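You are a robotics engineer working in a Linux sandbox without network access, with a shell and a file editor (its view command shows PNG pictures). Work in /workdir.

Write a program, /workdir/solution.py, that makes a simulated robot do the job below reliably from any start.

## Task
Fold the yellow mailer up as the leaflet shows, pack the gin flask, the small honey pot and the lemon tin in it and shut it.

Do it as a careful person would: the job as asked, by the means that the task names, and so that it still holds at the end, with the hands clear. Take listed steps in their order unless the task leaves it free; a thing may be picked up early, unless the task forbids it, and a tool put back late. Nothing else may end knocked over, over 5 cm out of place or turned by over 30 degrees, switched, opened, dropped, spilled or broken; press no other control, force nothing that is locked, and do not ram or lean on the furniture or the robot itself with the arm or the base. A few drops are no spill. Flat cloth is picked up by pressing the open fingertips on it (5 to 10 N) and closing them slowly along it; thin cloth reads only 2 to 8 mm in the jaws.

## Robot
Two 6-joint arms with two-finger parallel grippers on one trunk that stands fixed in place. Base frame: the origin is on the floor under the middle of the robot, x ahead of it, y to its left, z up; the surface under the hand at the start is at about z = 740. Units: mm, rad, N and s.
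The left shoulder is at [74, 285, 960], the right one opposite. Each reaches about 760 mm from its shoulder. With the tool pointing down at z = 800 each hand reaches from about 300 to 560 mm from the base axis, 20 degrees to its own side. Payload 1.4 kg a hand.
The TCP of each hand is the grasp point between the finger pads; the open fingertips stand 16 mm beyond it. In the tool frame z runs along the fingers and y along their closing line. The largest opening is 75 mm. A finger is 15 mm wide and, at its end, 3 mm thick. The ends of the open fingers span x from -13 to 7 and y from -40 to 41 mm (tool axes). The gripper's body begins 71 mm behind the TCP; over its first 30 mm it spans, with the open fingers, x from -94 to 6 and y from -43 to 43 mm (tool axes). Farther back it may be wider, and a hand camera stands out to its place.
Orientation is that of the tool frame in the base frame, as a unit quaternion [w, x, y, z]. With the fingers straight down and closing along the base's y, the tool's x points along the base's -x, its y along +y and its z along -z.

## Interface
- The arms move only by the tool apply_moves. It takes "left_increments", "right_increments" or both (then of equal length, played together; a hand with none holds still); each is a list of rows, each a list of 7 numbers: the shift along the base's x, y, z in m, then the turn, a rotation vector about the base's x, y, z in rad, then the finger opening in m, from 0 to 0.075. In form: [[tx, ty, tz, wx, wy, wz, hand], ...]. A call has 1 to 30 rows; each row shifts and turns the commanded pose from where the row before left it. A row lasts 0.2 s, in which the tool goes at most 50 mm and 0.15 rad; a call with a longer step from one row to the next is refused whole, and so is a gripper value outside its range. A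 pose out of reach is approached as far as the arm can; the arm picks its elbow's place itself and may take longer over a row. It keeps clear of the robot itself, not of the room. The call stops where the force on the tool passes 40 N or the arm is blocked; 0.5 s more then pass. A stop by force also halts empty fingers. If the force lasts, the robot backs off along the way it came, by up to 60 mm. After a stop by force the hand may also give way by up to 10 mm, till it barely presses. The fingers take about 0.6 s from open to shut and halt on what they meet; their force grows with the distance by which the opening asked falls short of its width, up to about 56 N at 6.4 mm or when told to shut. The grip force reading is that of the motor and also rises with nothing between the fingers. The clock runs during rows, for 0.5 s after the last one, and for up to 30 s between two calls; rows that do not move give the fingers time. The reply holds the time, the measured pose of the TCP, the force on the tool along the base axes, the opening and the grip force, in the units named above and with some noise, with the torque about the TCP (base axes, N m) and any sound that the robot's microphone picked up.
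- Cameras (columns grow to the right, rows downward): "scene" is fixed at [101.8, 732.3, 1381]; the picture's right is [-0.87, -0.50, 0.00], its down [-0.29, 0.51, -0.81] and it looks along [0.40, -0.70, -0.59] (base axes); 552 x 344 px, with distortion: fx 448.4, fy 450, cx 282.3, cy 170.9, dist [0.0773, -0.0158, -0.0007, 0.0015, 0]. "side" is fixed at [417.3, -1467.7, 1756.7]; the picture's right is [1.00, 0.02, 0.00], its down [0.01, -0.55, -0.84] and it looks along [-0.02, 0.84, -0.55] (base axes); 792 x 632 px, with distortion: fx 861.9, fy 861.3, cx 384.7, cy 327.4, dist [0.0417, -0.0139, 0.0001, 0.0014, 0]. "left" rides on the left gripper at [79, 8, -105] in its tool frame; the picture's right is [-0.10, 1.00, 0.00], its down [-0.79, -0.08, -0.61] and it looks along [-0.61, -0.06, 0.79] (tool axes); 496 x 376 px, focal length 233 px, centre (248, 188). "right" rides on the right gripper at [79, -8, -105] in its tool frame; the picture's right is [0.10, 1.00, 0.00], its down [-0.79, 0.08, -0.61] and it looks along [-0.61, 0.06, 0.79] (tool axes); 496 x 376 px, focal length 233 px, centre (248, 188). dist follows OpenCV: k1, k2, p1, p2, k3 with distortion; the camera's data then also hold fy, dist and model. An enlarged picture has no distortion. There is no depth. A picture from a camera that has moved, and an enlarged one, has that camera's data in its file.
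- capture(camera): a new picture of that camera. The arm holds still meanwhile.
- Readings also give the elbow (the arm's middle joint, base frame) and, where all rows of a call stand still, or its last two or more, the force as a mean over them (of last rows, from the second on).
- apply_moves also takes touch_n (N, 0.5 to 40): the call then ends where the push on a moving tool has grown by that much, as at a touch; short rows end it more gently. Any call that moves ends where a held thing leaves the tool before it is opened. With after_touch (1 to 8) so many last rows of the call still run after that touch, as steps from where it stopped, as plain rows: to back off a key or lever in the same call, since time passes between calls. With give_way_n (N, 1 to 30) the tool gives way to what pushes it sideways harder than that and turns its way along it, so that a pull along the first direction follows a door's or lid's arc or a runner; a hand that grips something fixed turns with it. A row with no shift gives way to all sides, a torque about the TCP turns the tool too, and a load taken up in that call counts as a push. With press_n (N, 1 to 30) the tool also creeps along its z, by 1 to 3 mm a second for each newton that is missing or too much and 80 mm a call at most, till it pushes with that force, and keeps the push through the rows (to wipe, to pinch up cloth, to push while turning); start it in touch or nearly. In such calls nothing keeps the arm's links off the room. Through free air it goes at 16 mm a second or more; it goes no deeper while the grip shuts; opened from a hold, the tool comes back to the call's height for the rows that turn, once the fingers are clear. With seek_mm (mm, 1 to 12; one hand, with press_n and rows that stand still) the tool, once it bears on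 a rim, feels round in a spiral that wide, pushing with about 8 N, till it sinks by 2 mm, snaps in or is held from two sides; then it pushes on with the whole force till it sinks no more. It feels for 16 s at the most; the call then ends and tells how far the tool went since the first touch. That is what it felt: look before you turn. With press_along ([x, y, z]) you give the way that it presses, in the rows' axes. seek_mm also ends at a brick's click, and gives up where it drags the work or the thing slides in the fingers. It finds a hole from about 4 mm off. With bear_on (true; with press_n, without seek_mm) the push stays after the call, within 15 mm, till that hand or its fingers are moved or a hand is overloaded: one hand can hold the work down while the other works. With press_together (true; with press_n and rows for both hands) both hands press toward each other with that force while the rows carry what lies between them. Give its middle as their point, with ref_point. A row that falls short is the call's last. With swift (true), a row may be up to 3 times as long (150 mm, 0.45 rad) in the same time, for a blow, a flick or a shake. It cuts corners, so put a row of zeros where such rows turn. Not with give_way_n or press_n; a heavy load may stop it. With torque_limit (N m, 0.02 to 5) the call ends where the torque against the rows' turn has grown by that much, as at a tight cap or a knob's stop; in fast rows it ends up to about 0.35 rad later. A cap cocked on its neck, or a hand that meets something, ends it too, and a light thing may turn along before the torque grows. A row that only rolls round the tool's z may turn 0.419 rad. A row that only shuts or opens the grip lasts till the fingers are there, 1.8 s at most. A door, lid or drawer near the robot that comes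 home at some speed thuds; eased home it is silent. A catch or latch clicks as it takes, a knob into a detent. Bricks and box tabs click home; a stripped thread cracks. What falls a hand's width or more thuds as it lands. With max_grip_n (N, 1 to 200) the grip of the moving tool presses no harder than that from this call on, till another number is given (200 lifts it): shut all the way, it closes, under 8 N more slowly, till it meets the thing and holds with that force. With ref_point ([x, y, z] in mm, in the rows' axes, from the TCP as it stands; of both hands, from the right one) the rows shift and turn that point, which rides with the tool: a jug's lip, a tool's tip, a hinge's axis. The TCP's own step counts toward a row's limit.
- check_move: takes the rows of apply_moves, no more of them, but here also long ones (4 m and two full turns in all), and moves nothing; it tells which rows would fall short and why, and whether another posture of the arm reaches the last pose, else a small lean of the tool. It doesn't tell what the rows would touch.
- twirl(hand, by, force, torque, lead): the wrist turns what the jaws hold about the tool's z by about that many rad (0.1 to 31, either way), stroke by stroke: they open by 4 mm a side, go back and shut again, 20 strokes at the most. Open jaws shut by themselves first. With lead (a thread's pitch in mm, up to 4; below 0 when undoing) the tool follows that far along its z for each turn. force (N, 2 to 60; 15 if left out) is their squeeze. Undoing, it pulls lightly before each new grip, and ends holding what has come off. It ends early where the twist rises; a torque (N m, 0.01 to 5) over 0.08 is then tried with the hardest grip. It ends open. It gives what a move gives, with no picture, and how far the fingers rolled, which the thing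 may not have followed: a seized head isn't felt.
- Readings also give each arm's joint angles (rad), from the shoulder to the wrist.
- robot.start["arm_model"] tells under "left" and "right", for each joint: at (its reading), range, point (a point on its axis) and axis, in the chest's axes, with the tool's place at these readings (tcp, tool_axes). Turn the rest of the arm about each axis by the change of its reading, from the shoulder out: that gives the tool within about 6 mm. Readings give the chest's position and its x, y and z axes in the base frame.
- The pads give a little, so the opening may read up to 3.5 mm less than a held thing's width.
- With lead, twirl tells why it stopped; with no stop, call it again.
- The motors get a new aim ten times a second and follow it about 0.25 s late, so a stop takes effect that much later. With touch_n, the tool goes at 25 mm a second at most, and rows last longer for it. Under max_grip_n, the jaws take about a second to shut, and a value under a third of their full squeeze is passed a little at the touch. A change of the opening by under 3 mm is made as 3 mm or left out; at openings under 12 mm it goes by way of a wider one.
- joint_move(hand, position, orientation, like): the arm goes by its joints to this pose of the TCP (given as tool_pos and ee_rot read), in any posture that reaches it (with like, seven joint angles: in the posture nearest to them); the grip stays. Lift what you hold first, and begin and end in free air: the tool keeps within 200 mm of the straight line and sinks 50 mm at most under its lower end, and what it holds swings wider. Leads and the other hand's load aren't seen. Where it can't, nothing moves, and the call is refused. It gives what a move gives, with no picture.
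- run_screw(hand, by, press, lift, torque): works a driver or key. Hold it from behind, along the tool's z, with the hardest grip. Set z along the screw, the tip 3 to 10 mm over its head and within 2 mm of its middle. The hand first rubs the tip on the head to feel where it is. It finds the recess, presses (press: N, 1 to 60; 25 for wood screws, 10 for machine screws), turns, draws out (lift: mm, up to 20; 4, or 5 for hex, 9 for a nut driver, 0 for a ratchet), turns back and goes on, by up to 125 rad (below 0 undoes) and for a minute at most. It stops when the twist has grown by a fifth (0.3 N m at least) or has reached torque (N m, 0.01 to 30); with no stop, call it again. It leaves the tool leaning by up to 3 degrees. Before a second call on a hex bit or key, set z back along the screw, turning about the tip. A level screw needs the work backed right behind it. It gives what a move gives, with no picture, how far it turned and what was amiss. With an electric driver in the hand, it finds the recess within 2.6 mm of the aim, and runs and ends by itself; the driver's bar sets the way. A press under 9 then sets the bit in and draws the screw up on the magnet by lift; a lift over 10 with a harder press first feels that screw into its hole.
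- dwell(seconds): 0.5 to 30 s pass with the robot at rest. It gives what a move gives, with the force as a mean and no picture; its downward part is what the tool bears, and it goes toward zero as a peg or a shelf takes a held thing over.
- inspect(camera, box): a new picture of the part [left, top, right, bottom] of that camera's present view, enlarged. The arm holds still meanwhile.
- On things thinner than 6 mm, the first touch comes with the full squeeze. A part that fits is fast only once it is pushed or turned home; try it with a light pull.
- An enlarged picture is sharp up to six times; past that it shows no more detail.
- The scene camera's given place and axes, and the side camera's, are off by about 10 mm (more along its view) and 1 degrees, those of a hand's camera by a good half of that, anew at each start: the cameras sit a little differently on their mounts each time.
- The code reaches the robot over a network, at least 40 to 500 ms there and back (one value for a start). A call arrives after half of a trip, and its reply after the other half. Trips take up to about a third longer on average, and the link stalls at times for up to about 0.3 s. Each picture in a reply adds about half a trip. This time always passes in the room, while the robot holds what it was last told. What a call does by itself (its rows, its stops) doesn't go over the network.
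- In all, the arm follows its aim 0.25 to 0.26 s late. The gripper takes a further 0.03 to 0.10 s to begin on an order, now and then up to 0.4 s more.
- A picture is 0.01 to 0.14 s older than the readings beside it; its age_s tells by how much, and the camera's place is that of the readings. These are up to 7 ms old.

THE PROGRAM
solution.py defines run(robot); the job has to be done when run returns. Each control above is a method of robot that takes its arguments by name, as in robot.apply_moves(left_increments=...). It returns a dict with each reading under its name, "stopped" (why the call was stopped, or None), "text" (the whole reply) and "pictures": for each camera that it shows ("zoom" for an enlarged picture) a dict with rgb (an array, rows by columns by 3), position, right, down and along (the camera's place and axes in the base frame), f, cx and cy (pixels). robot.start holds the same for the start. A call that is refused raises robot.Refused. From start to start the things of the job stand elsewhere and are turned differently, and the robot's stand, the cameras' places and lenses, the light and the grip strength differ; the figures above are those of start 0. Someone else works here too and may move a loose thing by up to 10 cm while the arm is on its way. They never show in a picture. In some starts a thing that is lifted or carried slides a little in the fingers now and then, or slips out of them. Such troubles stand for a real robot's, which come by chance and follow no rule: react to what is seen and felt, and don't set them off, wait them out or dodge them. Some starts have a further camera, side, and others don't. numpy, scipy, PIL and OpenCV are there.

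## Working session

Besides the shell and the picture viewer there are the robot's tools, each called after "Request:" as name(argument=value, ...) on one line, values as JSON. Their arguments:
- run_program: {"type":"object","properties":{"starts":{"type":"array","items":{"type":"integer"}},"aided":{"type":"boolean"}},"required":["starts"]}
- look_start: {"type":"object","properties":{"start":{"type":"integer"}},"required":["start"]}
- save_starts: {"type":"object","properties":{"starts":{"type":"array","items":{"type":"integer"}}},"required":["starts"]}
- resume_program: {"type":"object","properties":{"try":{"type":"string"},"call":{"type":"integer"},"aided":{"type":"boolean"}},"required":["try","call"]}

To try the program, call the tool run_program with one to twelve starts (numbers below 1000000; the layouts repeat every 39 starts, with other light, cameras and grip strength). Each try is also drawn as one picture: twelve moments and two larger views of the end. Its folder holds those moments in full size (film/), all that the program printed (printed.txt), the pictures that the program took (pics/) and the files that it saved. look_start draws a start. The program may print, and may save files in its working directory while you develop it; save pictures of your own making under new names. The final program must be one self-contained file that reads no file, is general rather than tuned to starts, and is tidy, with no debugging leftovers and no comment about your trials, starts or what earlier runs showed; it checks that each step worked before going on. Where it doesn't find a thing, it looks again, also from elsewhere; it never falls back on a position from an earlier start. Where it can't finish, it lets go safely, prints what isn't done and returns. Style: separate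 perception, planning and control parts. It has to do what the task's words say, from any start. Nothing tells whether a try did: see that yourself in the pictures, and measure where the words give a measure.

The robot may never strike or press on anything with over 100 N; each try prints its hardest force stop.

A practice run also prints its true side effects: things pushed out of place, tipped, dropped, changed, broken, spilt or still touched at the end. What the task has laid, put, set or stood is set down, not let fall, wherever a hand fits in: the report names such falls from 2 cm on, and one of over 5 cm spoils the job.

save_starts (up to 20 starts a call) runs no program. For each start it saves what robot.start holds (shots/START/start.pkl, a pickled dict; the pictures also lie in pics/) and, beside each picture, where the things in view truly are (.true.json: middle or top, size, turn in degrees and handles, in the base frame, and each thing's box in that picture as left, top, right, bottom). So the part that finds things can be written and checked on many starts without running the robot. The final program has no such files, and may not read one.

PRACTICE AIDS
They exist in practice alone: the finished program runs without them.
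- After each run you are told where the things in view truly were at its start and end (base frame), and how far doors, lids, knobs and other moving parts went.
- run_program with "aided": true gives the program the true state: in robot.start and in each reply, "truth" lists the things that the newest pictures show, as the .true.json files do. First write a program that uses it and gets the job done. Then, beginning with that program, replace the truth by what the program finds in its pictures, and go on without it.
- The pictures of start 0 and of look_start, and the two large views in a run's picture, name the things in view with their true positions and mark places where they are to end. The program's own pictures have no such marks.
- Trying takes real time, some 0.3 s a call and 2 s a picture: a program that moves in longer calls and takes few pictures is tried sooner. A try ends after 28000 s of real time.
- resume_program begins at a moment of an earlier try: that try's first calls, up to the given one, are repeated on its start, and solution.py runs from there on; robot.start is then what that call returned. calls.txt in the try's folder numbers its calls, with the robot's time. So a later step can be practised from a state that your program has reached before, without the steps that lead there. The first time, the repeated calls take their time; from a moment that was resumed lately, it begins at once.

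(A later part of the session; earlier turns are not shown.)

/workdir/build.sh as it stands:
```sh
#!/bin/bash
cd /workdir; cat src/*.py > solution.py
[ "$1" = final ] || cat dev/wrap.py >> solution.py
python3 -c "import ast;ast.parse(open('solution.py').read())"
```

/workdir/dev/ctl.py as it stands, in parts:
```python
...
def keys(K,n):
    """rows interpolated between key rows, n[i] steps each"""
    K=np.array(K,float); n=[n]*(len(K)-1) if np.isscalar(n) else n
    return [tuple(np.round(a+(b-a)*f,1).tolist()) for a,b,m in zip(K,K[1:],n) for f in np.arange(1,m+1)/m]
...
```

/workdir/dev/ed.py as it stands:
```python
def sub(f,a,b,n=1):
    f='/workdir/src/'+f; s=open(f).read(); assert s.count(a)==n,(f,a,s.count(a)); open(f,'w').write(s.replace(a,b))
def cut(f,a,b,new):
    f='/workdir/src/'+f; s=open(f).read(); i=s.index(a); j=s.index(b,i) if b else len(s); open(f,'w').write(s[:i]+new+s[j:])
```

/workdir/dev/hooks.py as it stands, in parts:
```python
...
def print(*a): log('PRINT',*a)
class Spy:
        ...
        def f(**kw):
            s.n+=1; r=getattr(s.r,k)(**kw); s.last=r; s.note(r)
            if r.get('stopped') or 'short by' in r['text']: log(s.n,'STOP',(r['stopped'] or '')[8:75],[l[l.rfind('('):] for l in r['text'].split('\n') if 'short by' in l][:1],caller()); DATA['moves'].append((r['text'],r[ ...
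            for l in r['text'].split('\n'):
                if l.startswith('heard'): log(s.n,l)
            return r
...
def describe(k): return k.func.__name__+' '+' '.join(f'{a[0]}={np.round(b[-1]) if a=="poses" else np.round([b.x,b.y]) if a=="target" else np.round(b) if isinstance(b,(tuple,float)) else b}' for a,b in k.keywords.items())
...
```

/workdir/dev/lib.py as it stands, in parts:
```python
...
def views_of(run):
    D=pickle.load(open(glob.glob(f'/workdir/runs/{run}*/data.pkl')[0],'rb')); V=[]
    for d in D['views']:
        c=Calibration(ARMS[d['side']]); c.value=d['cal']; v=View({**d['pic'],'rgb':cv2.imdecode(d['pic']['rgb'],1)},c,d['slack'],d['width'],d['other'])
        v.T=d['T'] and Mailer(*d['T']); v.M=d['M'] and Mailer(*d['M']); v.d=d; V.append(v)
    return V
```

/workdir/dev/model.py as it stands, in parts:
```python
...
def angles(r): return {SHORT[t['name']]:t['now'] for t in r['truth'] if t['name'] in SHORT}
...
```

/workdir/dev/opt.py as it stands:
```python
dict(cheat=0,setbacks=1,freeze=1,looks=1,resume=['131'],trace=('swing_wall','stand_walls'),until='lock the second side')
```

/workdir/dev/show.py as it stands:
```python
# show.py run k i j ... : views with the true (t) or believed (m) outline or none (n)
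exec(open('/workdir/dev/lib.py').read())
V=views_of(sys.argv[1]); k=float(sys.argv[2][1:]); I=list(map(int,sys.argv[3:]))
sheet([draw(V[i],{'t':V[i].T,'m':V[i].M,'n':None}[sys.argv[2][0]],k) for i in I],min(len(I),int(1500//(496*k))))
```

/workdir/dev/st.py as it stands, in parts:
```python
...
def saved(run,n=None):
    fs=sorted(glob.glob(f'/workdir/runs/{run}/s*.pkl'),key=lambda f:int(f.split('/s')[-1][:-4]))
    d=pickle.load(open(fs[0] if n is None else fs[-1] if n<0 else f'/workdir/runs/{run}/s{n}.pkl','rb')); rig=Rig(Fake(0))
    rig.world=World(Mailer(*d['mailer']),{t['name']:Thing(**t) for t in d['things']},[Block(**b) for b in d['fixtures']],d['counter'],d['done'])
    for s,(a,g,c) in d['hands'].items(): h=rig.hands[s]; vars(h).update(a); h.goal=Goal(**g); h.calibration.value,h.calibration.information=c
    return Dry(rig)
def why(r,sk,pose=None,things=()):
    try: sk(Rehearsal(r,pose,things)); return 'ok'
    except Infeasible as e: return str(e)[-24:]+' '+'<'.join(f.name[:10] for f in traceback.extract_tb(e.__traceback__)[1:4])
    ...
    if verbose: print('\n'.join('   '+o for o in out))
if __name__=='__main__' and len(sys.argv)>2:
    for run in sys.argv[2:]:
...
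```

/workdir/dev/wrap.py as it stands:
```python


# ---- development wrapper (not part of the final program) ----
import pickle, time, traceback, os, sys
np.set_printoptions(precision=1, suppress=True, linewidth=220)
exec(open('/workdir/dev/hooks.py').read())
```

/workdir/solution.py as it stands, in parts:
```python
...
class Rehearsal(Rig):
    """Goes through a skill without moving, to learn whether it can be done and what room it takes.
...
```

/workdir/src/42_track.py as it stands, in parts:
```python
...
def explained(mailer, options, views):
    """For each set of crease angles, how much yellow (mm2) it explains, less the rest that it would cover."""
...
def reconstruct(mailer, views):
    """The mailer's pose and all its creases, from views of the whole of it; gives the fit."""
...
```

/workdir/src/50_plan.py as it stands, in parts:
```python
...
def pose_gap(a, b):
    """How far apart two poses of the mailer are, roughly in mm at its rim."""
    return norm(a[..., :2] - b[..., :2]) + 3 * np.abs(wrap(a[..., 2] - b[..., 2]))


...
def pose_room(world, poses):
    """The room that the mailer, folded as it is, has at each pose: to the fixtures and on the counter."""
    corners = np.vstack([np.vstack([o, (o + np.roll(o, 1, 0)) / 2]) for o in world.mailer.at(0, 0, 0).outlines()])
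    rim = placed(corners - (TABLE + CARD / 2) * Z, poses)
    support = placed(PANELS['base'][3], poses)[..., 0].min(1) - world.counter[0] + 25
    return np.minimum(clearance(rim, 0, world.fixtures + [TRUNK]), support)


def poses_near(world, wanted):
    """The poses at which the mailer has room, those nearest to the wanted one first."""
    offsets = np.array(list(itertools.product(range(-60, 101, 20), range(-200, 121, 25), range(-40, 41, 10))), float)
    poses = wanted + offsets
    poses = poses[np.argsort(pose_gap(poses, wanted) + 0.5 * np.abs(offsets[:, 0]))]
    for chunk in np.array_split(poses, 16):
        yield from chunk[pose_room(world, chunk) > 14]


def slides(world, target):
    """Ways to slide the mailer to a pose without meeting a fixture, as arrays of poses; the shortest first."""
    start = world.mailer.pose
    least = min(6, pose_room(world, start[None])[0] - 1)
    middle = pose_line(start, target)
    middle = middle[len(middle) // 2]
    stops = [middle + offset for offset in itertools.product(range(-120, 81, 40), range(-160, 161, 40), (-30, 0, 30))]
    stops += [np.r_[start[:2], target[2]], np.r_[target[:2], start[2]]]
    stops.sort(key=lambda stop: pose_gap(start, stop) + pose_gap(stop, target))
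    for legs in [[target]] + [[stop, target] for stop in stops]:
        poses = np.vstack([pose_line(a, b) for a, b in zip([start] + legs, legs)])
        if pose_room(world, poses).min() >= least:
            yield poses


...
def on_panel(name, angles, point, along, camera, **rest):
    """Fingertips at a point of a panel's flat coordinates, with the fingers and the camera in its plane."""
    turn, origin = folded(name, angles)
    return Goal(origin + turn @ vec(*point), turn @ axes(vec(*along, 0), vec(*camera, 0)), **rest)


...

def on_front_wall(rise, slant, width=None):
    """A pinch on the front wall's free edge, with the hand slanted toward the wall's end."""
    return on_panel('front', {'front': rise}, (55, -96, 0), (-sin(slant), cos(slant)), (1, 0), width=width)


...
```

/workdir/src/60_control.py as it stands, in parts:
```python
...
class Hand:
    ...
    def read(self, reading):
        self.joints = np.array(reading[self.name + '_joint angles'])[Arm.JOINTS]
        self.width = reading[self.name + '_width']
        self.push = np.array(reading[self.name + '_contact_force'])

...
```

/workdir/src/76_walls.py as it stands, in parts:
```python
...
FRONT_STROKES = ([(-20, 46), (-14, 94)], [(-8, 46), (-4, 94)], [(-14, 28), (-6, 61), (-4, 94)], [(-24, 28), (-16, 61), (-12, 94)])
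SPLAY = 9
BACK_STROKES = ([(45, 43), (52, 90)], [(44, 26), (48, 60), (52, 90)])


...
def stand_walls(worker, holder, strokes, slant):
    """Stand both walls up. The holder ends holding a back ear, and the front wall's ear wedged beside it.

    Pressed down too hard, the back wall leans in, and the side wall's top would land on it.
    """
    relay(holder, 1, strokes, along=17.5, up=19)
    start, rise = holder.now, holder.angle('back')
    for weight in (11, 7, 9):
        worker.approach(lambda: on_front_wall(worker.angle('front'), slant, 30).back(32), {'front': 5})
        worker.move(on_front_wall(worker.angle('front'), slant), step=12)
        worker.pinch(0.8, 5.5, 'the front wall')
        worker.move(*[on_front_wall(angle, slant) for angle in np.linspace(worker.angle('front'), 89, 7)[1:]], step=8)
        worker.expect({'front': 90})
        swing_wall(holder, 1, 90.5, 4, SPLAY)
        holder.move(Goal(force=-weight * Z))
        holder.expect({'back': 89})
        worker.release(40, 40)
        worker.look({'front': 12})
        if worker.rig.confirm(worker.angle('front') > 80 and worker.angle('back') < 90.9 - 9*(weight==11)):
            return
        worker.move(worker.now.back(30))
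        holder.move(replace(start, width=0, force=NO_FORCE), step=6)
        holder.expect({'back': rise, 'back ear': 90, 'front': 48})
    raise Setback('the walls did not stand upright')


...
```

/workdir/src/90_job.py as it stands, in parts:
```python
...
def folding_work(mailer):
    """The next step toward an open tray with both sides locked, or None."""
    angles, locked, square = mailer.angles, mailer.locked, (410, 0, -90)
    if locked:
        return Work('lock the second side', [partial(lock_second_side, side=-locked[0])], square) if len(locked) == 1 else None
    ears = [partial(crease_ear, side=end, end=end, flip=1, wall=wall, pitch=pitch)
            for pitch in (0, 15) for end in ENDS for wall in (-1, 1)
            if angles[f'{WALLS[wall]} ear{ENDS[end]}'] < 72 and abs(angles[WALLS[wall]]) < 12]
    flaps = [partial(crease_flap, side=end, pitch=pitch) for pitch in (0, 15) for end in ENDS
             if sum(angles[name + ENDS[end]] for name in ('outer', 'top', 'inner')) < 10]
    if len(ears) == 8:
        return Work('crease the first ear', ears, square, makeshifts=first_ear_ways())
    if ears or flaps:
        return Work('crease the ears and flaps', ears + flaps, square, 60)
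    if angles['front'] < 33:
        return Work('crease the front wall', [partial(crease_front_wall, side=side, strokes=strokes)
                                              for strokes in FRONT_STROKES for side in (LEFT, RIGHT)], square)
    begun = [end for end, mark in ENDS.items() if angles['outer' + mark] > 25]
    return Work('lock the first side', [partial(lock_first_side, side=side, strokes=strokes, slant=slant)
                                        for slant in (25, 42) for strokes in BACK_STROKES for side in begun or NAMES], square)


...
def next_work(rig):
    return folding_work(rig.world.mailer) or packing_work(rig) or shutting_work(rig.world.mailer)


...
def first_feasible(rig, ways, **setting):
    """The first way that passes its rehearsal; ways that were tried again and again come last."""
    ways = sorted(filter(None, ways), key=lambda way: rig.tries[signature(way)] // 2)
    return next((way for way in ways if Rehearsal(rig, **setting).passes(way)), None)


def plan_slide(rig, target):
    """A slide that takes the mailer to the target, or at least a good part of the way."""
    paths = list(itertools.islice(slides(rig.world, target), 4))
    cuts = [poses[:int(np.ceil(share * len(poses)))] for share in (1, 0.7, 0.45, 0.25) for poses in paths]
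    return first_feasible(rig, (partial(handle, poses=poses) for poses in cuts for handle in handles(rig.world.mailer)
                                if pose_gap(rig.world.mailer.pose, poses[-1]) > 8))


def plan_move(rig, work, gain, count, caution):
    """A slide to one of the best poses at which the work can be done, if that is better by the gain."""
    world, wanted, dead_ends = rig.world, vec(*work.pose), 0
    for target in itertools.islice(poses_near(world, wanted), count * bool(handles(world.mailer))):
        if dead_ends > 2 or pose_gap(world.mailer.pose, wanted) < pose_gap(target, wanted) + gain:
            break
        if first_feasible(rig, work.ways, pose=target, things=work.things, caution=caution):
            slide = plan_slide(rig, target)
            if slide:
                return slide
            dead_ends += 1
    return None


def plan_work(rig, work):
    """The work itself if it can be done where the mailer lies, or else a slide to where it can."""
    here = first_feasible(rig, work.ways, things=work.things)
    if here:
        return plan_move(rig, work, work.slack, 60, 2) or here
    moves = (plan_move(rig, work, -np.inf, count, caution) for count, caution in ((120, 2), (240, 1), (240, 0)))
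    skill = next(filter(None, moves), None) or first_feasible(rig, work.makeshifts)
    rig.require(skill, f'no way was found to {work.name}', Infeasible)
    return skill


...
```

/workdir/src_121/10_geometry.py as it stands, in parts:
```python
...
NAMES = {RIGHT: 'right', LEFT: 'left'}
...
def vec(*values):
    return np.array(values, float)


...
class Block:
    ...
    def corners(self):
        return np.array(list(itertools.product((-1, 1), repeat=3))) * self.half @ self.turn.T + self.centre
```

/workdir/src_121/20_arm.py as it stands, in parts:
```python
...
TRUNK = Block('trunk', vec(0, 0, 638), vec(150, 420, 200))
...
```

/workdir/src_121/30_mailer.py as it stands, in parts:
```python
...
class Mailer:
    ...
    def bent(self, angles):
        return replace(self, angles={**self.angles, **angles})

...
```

```bash
cd /workdir && sed -n '/^  233/,$p' runs/135_start67/log.txt | cut -c1-150 | grep -v "w2.[0-9]  *$" | head -32; cat > /tmp/a.py <<'E'
exec(open('/workdir/dev/st.py').read().replace("__name__=='__main__' and","0 and"))
r=saved('133_start74',-1); print({k:round(v) for k,v in r.world.mailer.angles.items() if abs(v)>3})
r=saved('133_start103',-1)
w=next_work(r); print(w.name, collections.Counter(why(r,k) for k in w.ways))
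for i,t in enumerate(itertools.islice(poses_near(r.world,vec(*w.pose)),240)):
    k=first_feasible(r,w.ways,pose=t,caution=0)
    if k: print(t,i,describe(k)[:60],bool(plan_slide(r,t)))
print(i)
E
OMP_NUM_THREADS=1 python3 /tmp/a.py 2>&1 | cut -c1-500
```

```text
{'front': 98}
lock the first side Counter({' right hand cannot reach lock_first<stand_wall<approach': 4, 'e left hand cannot reach lock_first<stand_wall<relay': 2, 'he left hand has no room lock_first<stand_wall<approach': 2})
[ 390. -125.  -80.] 4 lock_first_side s=1 s=[(45, 43), (52, 90)] s=42 False
95
```

```bash
cd /workdir && tail -n +12 runs/135_start67/log.txt | cut -c1-150 | head -36; python3 dev/show.py 133_start74 m1.4 21 22
```

```text
  . 239 stand_wa l -90,38,15 lag -0,0,2 w2.1 
  . 240 stand_wa r 57,-55,43 lag -2,0,-1 w40.5 
  . 241 stand_wa r 73,-55,79 lag -1,-0,-1 w40.5 
  242 v4 look stand_wall r q0.82/99 d[ 0.5 -1.1  0.4] tip[0. 0. 0.] err[ 2.1 -2.1  0.5] tL=20/15
  . 243 stand_wa r 84,-57,105 lag -1,2,0 w40.5 
  . 244 stand_wa l -89,55,24 lag 1,-1,-0 w2.1  front=49 back=44 beL=90
  247 v5 look stand_wall r q0.94/163 d[-4.6  3.5 -0.3] tip[ 4.  -1.4  0.7] err[-3.5  2.4 -1. ] 
  . 249 stand_wa r 56,-81,33 lag -1,0,-1 w30.4 box 4,-2,1
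  . 250 stand_wa r 54,-80,33 lag 1,-1,-1 w2.5 
  . 251 stand_wa r 55,-58,43 lag 0,3,-1 w2.5  front=85
  . 252 swing_wa l -84,34,18 lag -3,-0,-4 w2.1 box 6,-0,2 back=90 beL=80
  . 253 stand_wa l -84,33,16 lag -3,1,-3 w2.1 
  . 254 stand_wa r 58,-55,41 lag -3,1,1 w39.6  front=83
  . 255 stand_wa r 73,-56,77 lag -2,0,1 w39.6 
  256 v6 look stand_wall r q0.90/94 d[ 9.1 -1.7  2.4] tip[0. 0. 0.] err[ 1.5 -2.5 -0.3] 
  259 v7 look crease_sid r q0.85/124 d[-0.8  2.   0.9] tip[ 0.5 -2.2 -2.5] err[ 0.7 -0.5  0.6] tR=21/16
  273 v8 look roll_side r q0.86/102 d[ 0.1 -0.3  0.7] tip[-0.   0.6  0.2] err[ 0.8 -0.8  1.1] tR=51/42
281 STOP in row 3 (right hand): the held thing left the tool; the commanded  [] squeeze_side:2213<roll_side:2201<lock_first_side:2236
283 STOP in row 2 (right hand): the held thing left the tool; the commanded  [] squeeze_side:2214<roll_side:2201<lock_first_side:2236
290 heard: click, click
 301 v10 STOCK q0.98 [415.  -4. -85.] err[ 2.1 -2.7 -0.1] tL=21/15 | front=86 back=90 feR=90 beR=90 oR=90 tR=77 iR=102 feL=90 beL=88 tL=15 iL=4 
END calls 301 cpu 3 clock None
```

View /workdir/v/a.png

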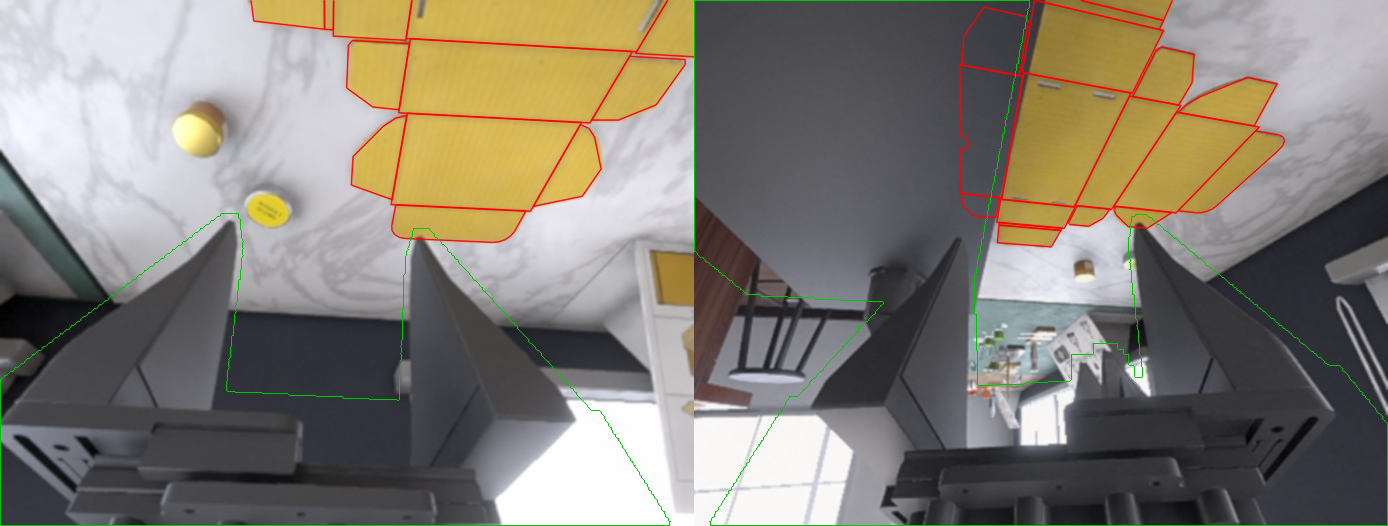

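```bash
cd /workdir && python3 - <<'E'
exec(open('/workdir/dev/ed.py').read())
sub('76_walls.py',"90.9 - 9*(weight==11)","90.9")
E
cat src/42_track.py; cat > /tmp/a.py <<'E'
exec(open('/workdir/dev/st.py').read().replace("__name__=='__main__' and","0 and"))
r=saved('133_start103',-1)
G=np.array(list(itertools.product(range(350,451,20),range(-200,-74,25),range(-100,-49,10))),float)
G=G[pose_room(r.world,G)>8]; print(len(G))
for side in NAMES:
 for slant in (10,25,42,55):
  ok=[]; C=collections.Counter()
  for t in G:
    y=why(r,partial(lock_first_side,side=side,strokes=BACK_STROKES[0],slant=slant),t); C[y[-42:]]+=1
    if y=='ok': ok.append(t.astype(int).tolist())
  print(side,slant,len(ok),ok[:8],C.most_common(3))
E
sed -i 's/def why(r,sk,pose=None,things=()):/def why(r,sk,pose=None,things=(),caution=0):/; s/sk(Rehearsal(r,pose,things))/sk(Rehearsal(r,pose,things,caution))/' dev/st.py; OMP_NUM_THREADS=1 python3 /tmp/a.py 2>&1 | cut -c1-420
```

```text
# ======================================================================================
# Perception: following the mailer as it is folded
# ======================================================================================

def doubts(mailer, shift=3., crease=3.):
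    """How far the pose and the folded creases may be from where they are thought to be."""
    raised, held = mailer.angles['back'] > 20, mailer.held()
    creases = {name: crease if abs(angle) > 3 else crease / 3 for name, angle in mailer.angles.items()
               if name not in held and (abs(angle) > 3 or raised and 'lid' in lineage(name))}
    return dict(x=shift, y=shift, yaw=shift / 2, **creases)


def explained(mailer, options, views):
    """For each set of crease angles, how much yellow (mm2) it explains, less the rest that it would cover."""
    moved = np.array([any(name in lineage(panel) for name in options[0]) for panel in PANELS])
    shapes = [list(itertools.compress(mailer.bent(option).outlines(), moved)) for option in options]
    still = list(itertools.compress(mailer.outlines(), ~moved))
    total = np.zeros(len(options))
    for view in views:
        evidence = view.evidence * (1 - view.silhouette(still)) * (view.depth(mailer.centre) / view.focal) ** 2
        total += [evidence[view.silhouette(shape) > 0].sum() for shape in shapes]
    return total


def rethink(mailer, views):
    """Refold, crease by crease, whatever the views clearly show to stand otherwise."""
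    def best(options):
        changes = np.array([max(abs(angle - mailer.angles[name]) for name, angle in option.items()) for option in options])
        return mailer.bent(options[np.argmax(explained(mailer, options, views) - np.minimum(15 * changes, 150) - 2 * changes)])

    for name in CREASES:
        if name.startswith('outer') and name not in mailer.held():
            chain = [name, 'top' + name[-1], 'inner' + name[-1]]
            shapes = [[mailer.angles[link] for link in chain], (0, 0, 0), (0, 16, 0), (45, 45, 0), (50, 48, 58), (15, 25, 60)]
            mailer = best([dict(zip(chain, shape)) for shape in shapes])
        if name == 'lid' and len(mailer.locked) == 2:
            pairs = [(mailer.angles['lid'], mailer.angles['tuck']), *itertools.product(range(0, 91, 10), range(0, 89, 22))]
            mailer = best([{'lid': lid, 'tuck': tuck} for lid, tuck in pairs])
        if name not in mailer.held():
            most = 110 if 'ear' in name or 'wing' in name else 90
            mailer = best([{name: angle} for angle in (mailer.angles[name], *range(0, most + 1, 9))])
    return mailer.bent(mailer.held())


def reconstruct(mailer, views):
    """The mailer's pose and all its creases, from views of the whole of it; gives the fit."""
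    fit = Fit(mailer, doubts(mailer, 7, 7), views, wobble=2)
    if fit.quality < 0.55:
        moved, _ = search_mailer(mailer, views, (130, 130, 45))
        fit = max(fit, Fit(moved, doubts(moved, 7, 7), views, wobble=2), key=lambda each: each.found)
    for _ in range(2):
        refolded = rethink(fit.mailer, views)
        if refolded.angles == fit.mailer.angles:
            break
        fit = Fit(refolded, doubts(refolded, 4, 5), views, wobble=2)
    return fit
76
1 10 0 [] [('d cannot reach lock_first<stand_wall<relay', 37), ('annot reach lock_first<stand_wall<approach', 34), ('has no room lock_first<stand_wall<approach', 5)]
1 25 0 [] [('annot reach lock_first<stand_wall<approach', 38), ('d cannot reach lock_first<stand_wall<relay', 37), ('has no room lock_first<stand_wall<approach', 1)]
1 42 2 [[390, -125, -80], [410, -125, -80]] [('d cannot reach lock_first<stand_wall<relay', 37), ('annot reach lock_first<stand_wall<approach', 37), ('ok', 2)]
1 55 0 [] [('annot reach lock_first<stand_wall<approach', 39), ('d cannot reach lock_first<stand_wall<relay', 37)]
-1 10 0 [] [('d cannot reach lock_first<stand_wall<relay', 60), ('has no room lock_first<stand_wall<approach', 9), ('annot reach lock_first<stand_wall<approach', 3)]
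-1 25 0 [] [('d cannot reach lock_first<stand_wall<relay', 60), ('has no room lock_first<stand_wall<approach', 12), (' its left hand lock_first<stand_wall<relay', 2)]
-1 42 0 [] [('d cannot reach lock_first<stand_wall<relay', 60), ('has no room lock_first<stand_wall<approach', 12), (' its left hand lock_first<stand_wall<relay', 2)]
-1 55 0 [] [('d cannot reach lock_first<stand_wall<relay', 60), ('has no room lock_first<stand_wall<approach', 10), (' its left hand lock_first<stand_wall<relay', 2)]
```

```bash
cd /workdir && grep -n "TRUNK" src/40_vision.py; cat > /tmp/a.py <<'E'
exec(open('/workdir/dev/st.py').read().replace("__name__=='__main__' and","0 and"))
r=saved('133_start103',-1)
G=np.array(list(itertools.product(range(350,451,20),range(-200,-74,25),range(-100,-49,10))),float)
G=G[pose_room(r.world,G)>8]; print(len(G))
def why2(sk,t):
    try: sk(Rehearsal(r,t,(),0)); return 'ok'
    except Infeasible as e: return str(e)[-26:]+' '+'<'.join(f'{f.name[:8]}:{f.lineno%100}' for f in traceback.extract_tb(e.__traceback__)[2:5])
for side in NAMES:
 for st in (BACK_STROKES[1],[(52,20),(50,70),(52,90)],[(50,35),(52,72),(52,90)]):
  ok=[]; C=collections.Counter()
  for t in G:
   for slant in (25,42):
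    y=why2(partial(lock_first_side,side=side,strokes=st,slant=slant),t); C[y]+=1
    if y=='ok': ok.append(t.astype(int).tolist())
  print(side,st,len(ok),ok[:8],C.most_common(4))
E
OMP_NUM_THREADS=1 python3 /tmp/a.py 2>&1 | cut -c1-520; grep -n "def stand_walls" solution.py
```

```text
94:        if self.place[0] < TRUNK.half[0] + 10:
95:            blind |= self.silhouette([TRUNK.corners()[[1, 3, 7, 5]]])
76
1 [(44, 26), (48, 60), (52, 90)] 2 [[390, -125, -80], [410, -125, -80]] [('he right hand cannot reach stand_wa:43<approach:96<travel:92', 56), ('the left hand cannot reach stand_wa:40<relay:16<pinch_ea:60', 38), ('e would meet the other arm stand_wa:40<relay:21<swing_wa:3', 34), (' robot with its right hand stand_wa:40<relay:18<release:9', 10)]
1 [(52, 20), (50, 70), (52, 90)] 2 [[390, -125, -80], [410, -125, -80]] [('he right hand cannot reach stand_wa:43<approach:96<travel:92', 84), ('e would meet the other arm stand_wa:40<relay:21<swing_wa:3', 28), (' robot with its right hand stand_wa:40<relay:18<release:9', 12), ('the left hand cannot reach stand_wa:40<relay:18<release:9', 8)]
1 [(50, 35), (52, 72), (52, 90)] 2 [[390, -125, -80], [410, -125, -80]] [('the left hand cannot reach stand_wa:40<relay:16<pinch_ea:60', 50), ('he right hand cannot reach stand_wa:43<approach:96<travel:92', 44), ('e would meet the other arm stand_wa:40<relay:21<swing_wa:3', 22), ('the left hand cannot reach stand_wa:40<relay:18<release:9', 10)]
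-1 [(44, 26), (48, 60), (52, 90)] 0 [] [('the left hand has no room stand_wa:43<approach:96<travel:92', 60), ('the left hand cannot reach stand_wa:40<relay:16<pinch_ea:60', 46), ('e robot with its left hand stand_wa:40<relay:18<release:9', 18), ('the left hand cannot reach stand_wa:40<relay:21<swing_wa:3', 10)]
-1 [(52, 20), (50, 70), (52, 90)] 0 [] [('the left hand cannot reach stand_wa:40<relay:16<pinch_ea:60', 110), ('e robot with its left hand stand_wa:40<relay:18<release:9', 16), ('the left hand cannot reach stand_wa:40<relay:21<swing_wa:3', 10), ('the left hand has no room stand_wa:43<approach:96<travel:92', 10)]
-1 [(50, 35), (52, 72), (52, 90)] 0 [] [('the left hand has no room stand_wa:43<approach:96<travel:92', 52), ('the left hand cannot reach stand_wa:40<relay:16<pinch_ea:60', 40), ('e robot with its left hand stand_wa:40<relay:18<release:9', 26), ('the left hand cannot reach stand_wa:40<relay:21<swing_wa:3', 18)]
2135:def stand_walls(worker, holder, strokes, slant):
```

```bash
cd /workdir && cat > /tmp/e.py <<'E'
exec(open('/workdir/dev/ed.py').read())
sub('50_plan.py','''def on_front_wall(rise, slant, width=None):
    """A pinch on the front wall's free edge, with the hand slanted toward the wall's end."""
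    return on_panel('front', {'front': rise}, (55, -96, 0),''','''def on_front_wall(rise, x, slant, width=None):
    """A pinch on the front wall's free edge, with the hand slanted toward the wall's end."""
    return on_panel('front', {'front': rise}, (x, -96, 0),''')
import re
s=open('/workdir/src/76_walls.py').read()
s=s.replace("strokes, slant)","strokes, grip)").replace("), slant, 30)","), *grip, 30)").replace("('front'), slant)","('front'), *grip)").replace("(angle, slant)","(angle, *grip)")
s=s.replace("SPLAY = 9\n","").replace("(52, 90)])\n","(52, 90)], [(52, 20), (50, 70), (52, 90)])\nFRONT_GRIPS = (55, 25), (55, 42), (28, 42)\nSPLAY = 9\n",1)
open('/workdir/src/76_walls.py','w').write(s)
sub('90_job.py',"strokes=strokes, slant=slant)\n                                        for slant in (25, 42)","strokes=strokes, grip=grip)\n                                        for grip in FRONT_GRIPS")
E
python3 /tmp/e.py; grep -n "slant\|STROKES =" src/76_walls.py; ./build.sh; cat > /tmp/a.py <<'E'
exec(open('/workdir/dev/st.py').read().replace("__name__=='__main__' and","0 and"))
r=saved('133_start103',-1)
G=np.array(list(itertools.product(range(350,451,20),range(-200,-74,25),range(-100,-49,10))),float)
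G=G[pose_room(r.world,G)>8]; print(len(G))
def why2(sk,t):
    try: sk(Rehearsal(r,t,(),0)); return 'ok'
    except Infeasible as e: return str(e)[-26:]+' '+'<'.join(f'{f.name[:8]}:{f.lineno%100}' for f in traceback.extract_tb(e.__traceback__)[2:5])
for grip in ((28,42),(28,33),(28,25),(-20,42)):
 for st in BACK_STROKES:
  ok=[]; C=collections.Counter()
  for t in G:
    y=why2(partial(lock_first_side,side=1,strokes=st,grip=grip),t); C[y]+=1
    if y=='ok': ok.append(t.astype(int).tolist())
  print(grip,st[0],len(ok),ok[:8],C.most_common(2))
E
OMP_NUM_THREADS=1 python3 /tmp/a.py 2>&1 | cut -c1-330; sed -n 88,97p src/40_vision.py
```

```text
6:FRONT_STROKES = ([(-20, 46), (-14, 94)], [(-8, 46), (-4, 94)], [(-14, 28), (-6, 61), (-4, 94)], [(-24, 28), (-16, 61), (-12, 94)])
7:BACK_STROKES = ([(45, 43), (52, 90)], [(44, 26), (48, 60), (52, 90)], [(52, 20), (50, 70), (52, 90)])
76
(28, 42) (45, 43) 1 [[410, -125, -80]] [('he right hand cannot reach stand_wa:44<approach:96<travel:92', 38), ('the left hand cannot reach stand_wa:41<relay:17<pinch_ea:60', 35)]
(28, 42) (44, 26) 2 [[410, -150, -80], [410, -125, -80]] [('he right hand cannot reach stand_wa:44<approach:96<travel:92', 27), ('the left hand cannot reach stand_wa:41<relay:17<pinch_ea:60', 19)]
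(28, 42) (52, 20) 2 [[410, -150, -80], [410, -125, -80]] [('he right hand cannot reach stand_wa:44<approach:96<travel:92', 41), ('e would meet the other arm stand_wa:41<relay:22<swing_wa:4', 14)]
(28, 33) (45, 43) 0 [] [('he right hand cannot reach stand_wa:44<approach:96<travel:92', 39), ('the left hand cannot reach stand_wa:41<relay:17<pinch_ea:60', 35)]
(28, 33) (44, 26) 0 [] [('he right hand cannot reach stand_wa:44<approach:96<travel:92', 29), ('the left hand cannot reach stand_wa:41<relay:17<pinch_ea:60', 19)]
(28, 33) (52, 20) 0 [] [('he right hand cannot reach stand_wa:44<approach:96<travel:92', 43), ('e would meet the other arm stand_wa:41<relay:22<swing_wa:4', 14)]
(28, 25) (45, 43) 0 [] [('he right hand cannot reach stand_wa:44<approach:96<travel:92', 36), ('the left hand cannot reach stand_wa:41<relay:17<pinch_ea:60', 35)]
(28, 25) (44, 26) 0 [] [('he right hand cannot reach stand_wa:44<approach:96<travel:92', 28), ('the left hand cannot reach stand_wa:41<relay:17<pinch_ea:60', 19)]
(28, 25) (52, 20) 0 [] [('he right hand cannot reach stand_wa:44<approach:96<travel:92', 42), ('e would meet the other arm stand_wa:41<relay:22<swing_wa:4', 14)]
(-20, 42) (45, 43) 0 [] [('he right hand cannot reach stand_wa:44<approach:96<travel:92', 38), ('the left hand cannot reach stand_wa:41<relay:17<pinch_ea:60', 35)]
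(-20, 42) (44, 26) 0 [] [('he right hand cannot reach stand_wa:44<approach:96<travel:92', 29), ('the left hand cannot reach stand_wa:41<relay:17<pinch_ea:60', 19)]
(-20, 42) (52, 20) 0 [] [('he right hand cannot reach stand_wa:44<approach:96<travel:92', 42), ('e would meet the other arm stand_wa:41<relay:22<swing_wa:4', 14)]
        fingers = [[(7, s * half, 1), (-8, s * half, 1), (7, s * (half + 3), 1), (7, s * (half + 28), -78),
                    (-64, s * half, -76), (-95, s * half, -88), (-95, s * (half + 28), -88)] for s in (1, -1)]
        body = [(x, s * max(half + 28, 58), z) for s in (1, -1) for x, z in ((8, -75), (-95, -88), (8, -125), (-95, -125))]
        for part in fingers + [body]:
            pixels = self.project(self.tip + np.array(part) @ self.hand.T)
            fill(blind, cv2.convexHull(pixels.astype('f4'))[:, 0])
        if self.place[0] < TRUNK.half[0] + 10:
            blind |= self.silhouette([TRUNK.corners()[[1, 3, 7, 5]]])
        centres, radii = (self.obstacles[:, :3] - self.place) @ self.turn, self.obstacles[:, 3] + 7
        coarse = np.dstack(np.meshgrid(*(np.arange(1.5, size, 4) for size in blind.shape[::-1])))
```

```bash
cd /workdir && cat > /tmp/e.py <<'E'
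exec(open('/workdir/dev/ed.py').read())
sub('76_walls.py',", [(52, 20), (50, 70), (52, 90)])",")")
cut('50_plan.py',"def poses_near(","def slides(",'''def poses_near(world, wanted, spacing):
    """The poses at which the mailer has room, those nearest to the wanted one first."""
    spans = (-60, 101, 20), (-200, 121, 25), (-40, 41, 10)
    offsets = np.array(list(itertools.product(*(np.arange(low, high, step * spacing) for low, high, step in spans))), float)
    poses = wanted + offsets
    poses = poses[np.argsort(pose_gap(poses, wanted) + 0.5 * np.abs(offsets[:, 0]))]
    for chunk in np.array_split(poses, len(poses) // 64):
        yield from chunk[pose_room(world, chunk) > 14 * spacing]


''')
sub('90_job.py',"def plan_move(rig, work, gain, count, caution):","def plan_move(rig, work, gain=-np.inf, count=60, caution=2, spacing=1.):")
sub('90_job.py',"poses_near(world, wanted)","poses_near(world, wanted, spacing)")
sub('90_job.py',"plan_move(rig, work, work.slack, 60, 2)","plan_move(rig, work, work.slack)")
sub('90_job.py',"""    moves = (plan_move(rig, work, -np.inf, count, caution) for count, caution in ((120, 2), (240, 1), (240, 0)))
""","""    searches = (120, 2, 1), (200, 1, 0.5), (600, 0, 0.5)
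    moves = (plan_move(rig, work, -np.inf, *search) for search in searches)
""")
sub('90_job.py',"poses[-1]) > 8))","poses[-1]) > 6))")
sub('40_vision.py',"[TRUNK.corners()[[1, 3, 7, 5]]]","[TRUNK.corners()[[1, 3, 7, 5]] + (6, 0, 4)]")
sub('42_track.py',"""        return mailer.bent(options[np.argmax(explained(mailer, options, views) - np.minimum(15 * changes, 150) - 2 * changes)])
""","""        cost = np.minimum(15 * changes, 150) + changes * (10 if options[0].keys() & {'front', 'back'} else 2)
        return mailer.bent(options[np.argmax(explained(mailer, options, views) - cost)])
""")
sub('42_track.py',"most = 110 if 'ear' in name or 'wing' in name else 90","most = 110 if 'ear' in name or 'wing' in name else 63 if name in ('front', 'back') else 90")
E
python3 /tmp/e.py; ./build.sh; OMP_NUM_THREADS=1 python3 dev/st.py v 133_start103:-1 | cut -c1-200 | head -8 & cat > /tmp/b.py <<'E'
exec(open('/workdir/dev/lib.py').read())
V=views_of('133_start74')
for i in (21,23,25):
    f=reconstruct(V[21].M,V[i:i+2]); print(f.quality,{k:round(v) for k,v in f.mailer.angles.items() if abs(v)>3})
E
OMP_NUM_THREADS=1 python3 /tmp/b.py;  OMP_NUM_THREADS=1 python3 dev/sim.py q 25 35; wait
```

```text
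0.9626168224299065 {}
0.9843260188087775 {}
0.9657320872274143 {}
133_start103 cpu 36 n 16 sl 5 pk 0 [402. -50. -90.] 
   slide_by_ear s=1 e=1 f=1 w=1 p=10 p=[ 410. -112.  -80.]
   lock_first_side s=1 s=[(45, 43), (52, 90)] g=(55, 42)
   slide_by_side s=1 e=1 p=46 p=[ 410. -175.  -90.]
   lock_second_side s=-1
   slide_by_side s=1 e=1 p=46 p=[355. -25. -45.]
   pack_flask s=-1 g=(180, 0)
   make_room s=-1 p=10
25 rows 6228 cpu 10 n 25 slides 7 parks 0 [402. -50. -90.] 
35 rows 6397 cpu 46 n 28 slides 8 parks 2 [402. -25. -90.] 
```

```bash
cd /workdir && echo "dict(cheat=0,setbacks=4,freeze=0,looks=0,resume=['133'],trace=('lower_lid','tuck_in'),until='x')" > dev/opt.py && ./build.sh
```

```text
(no output)
```

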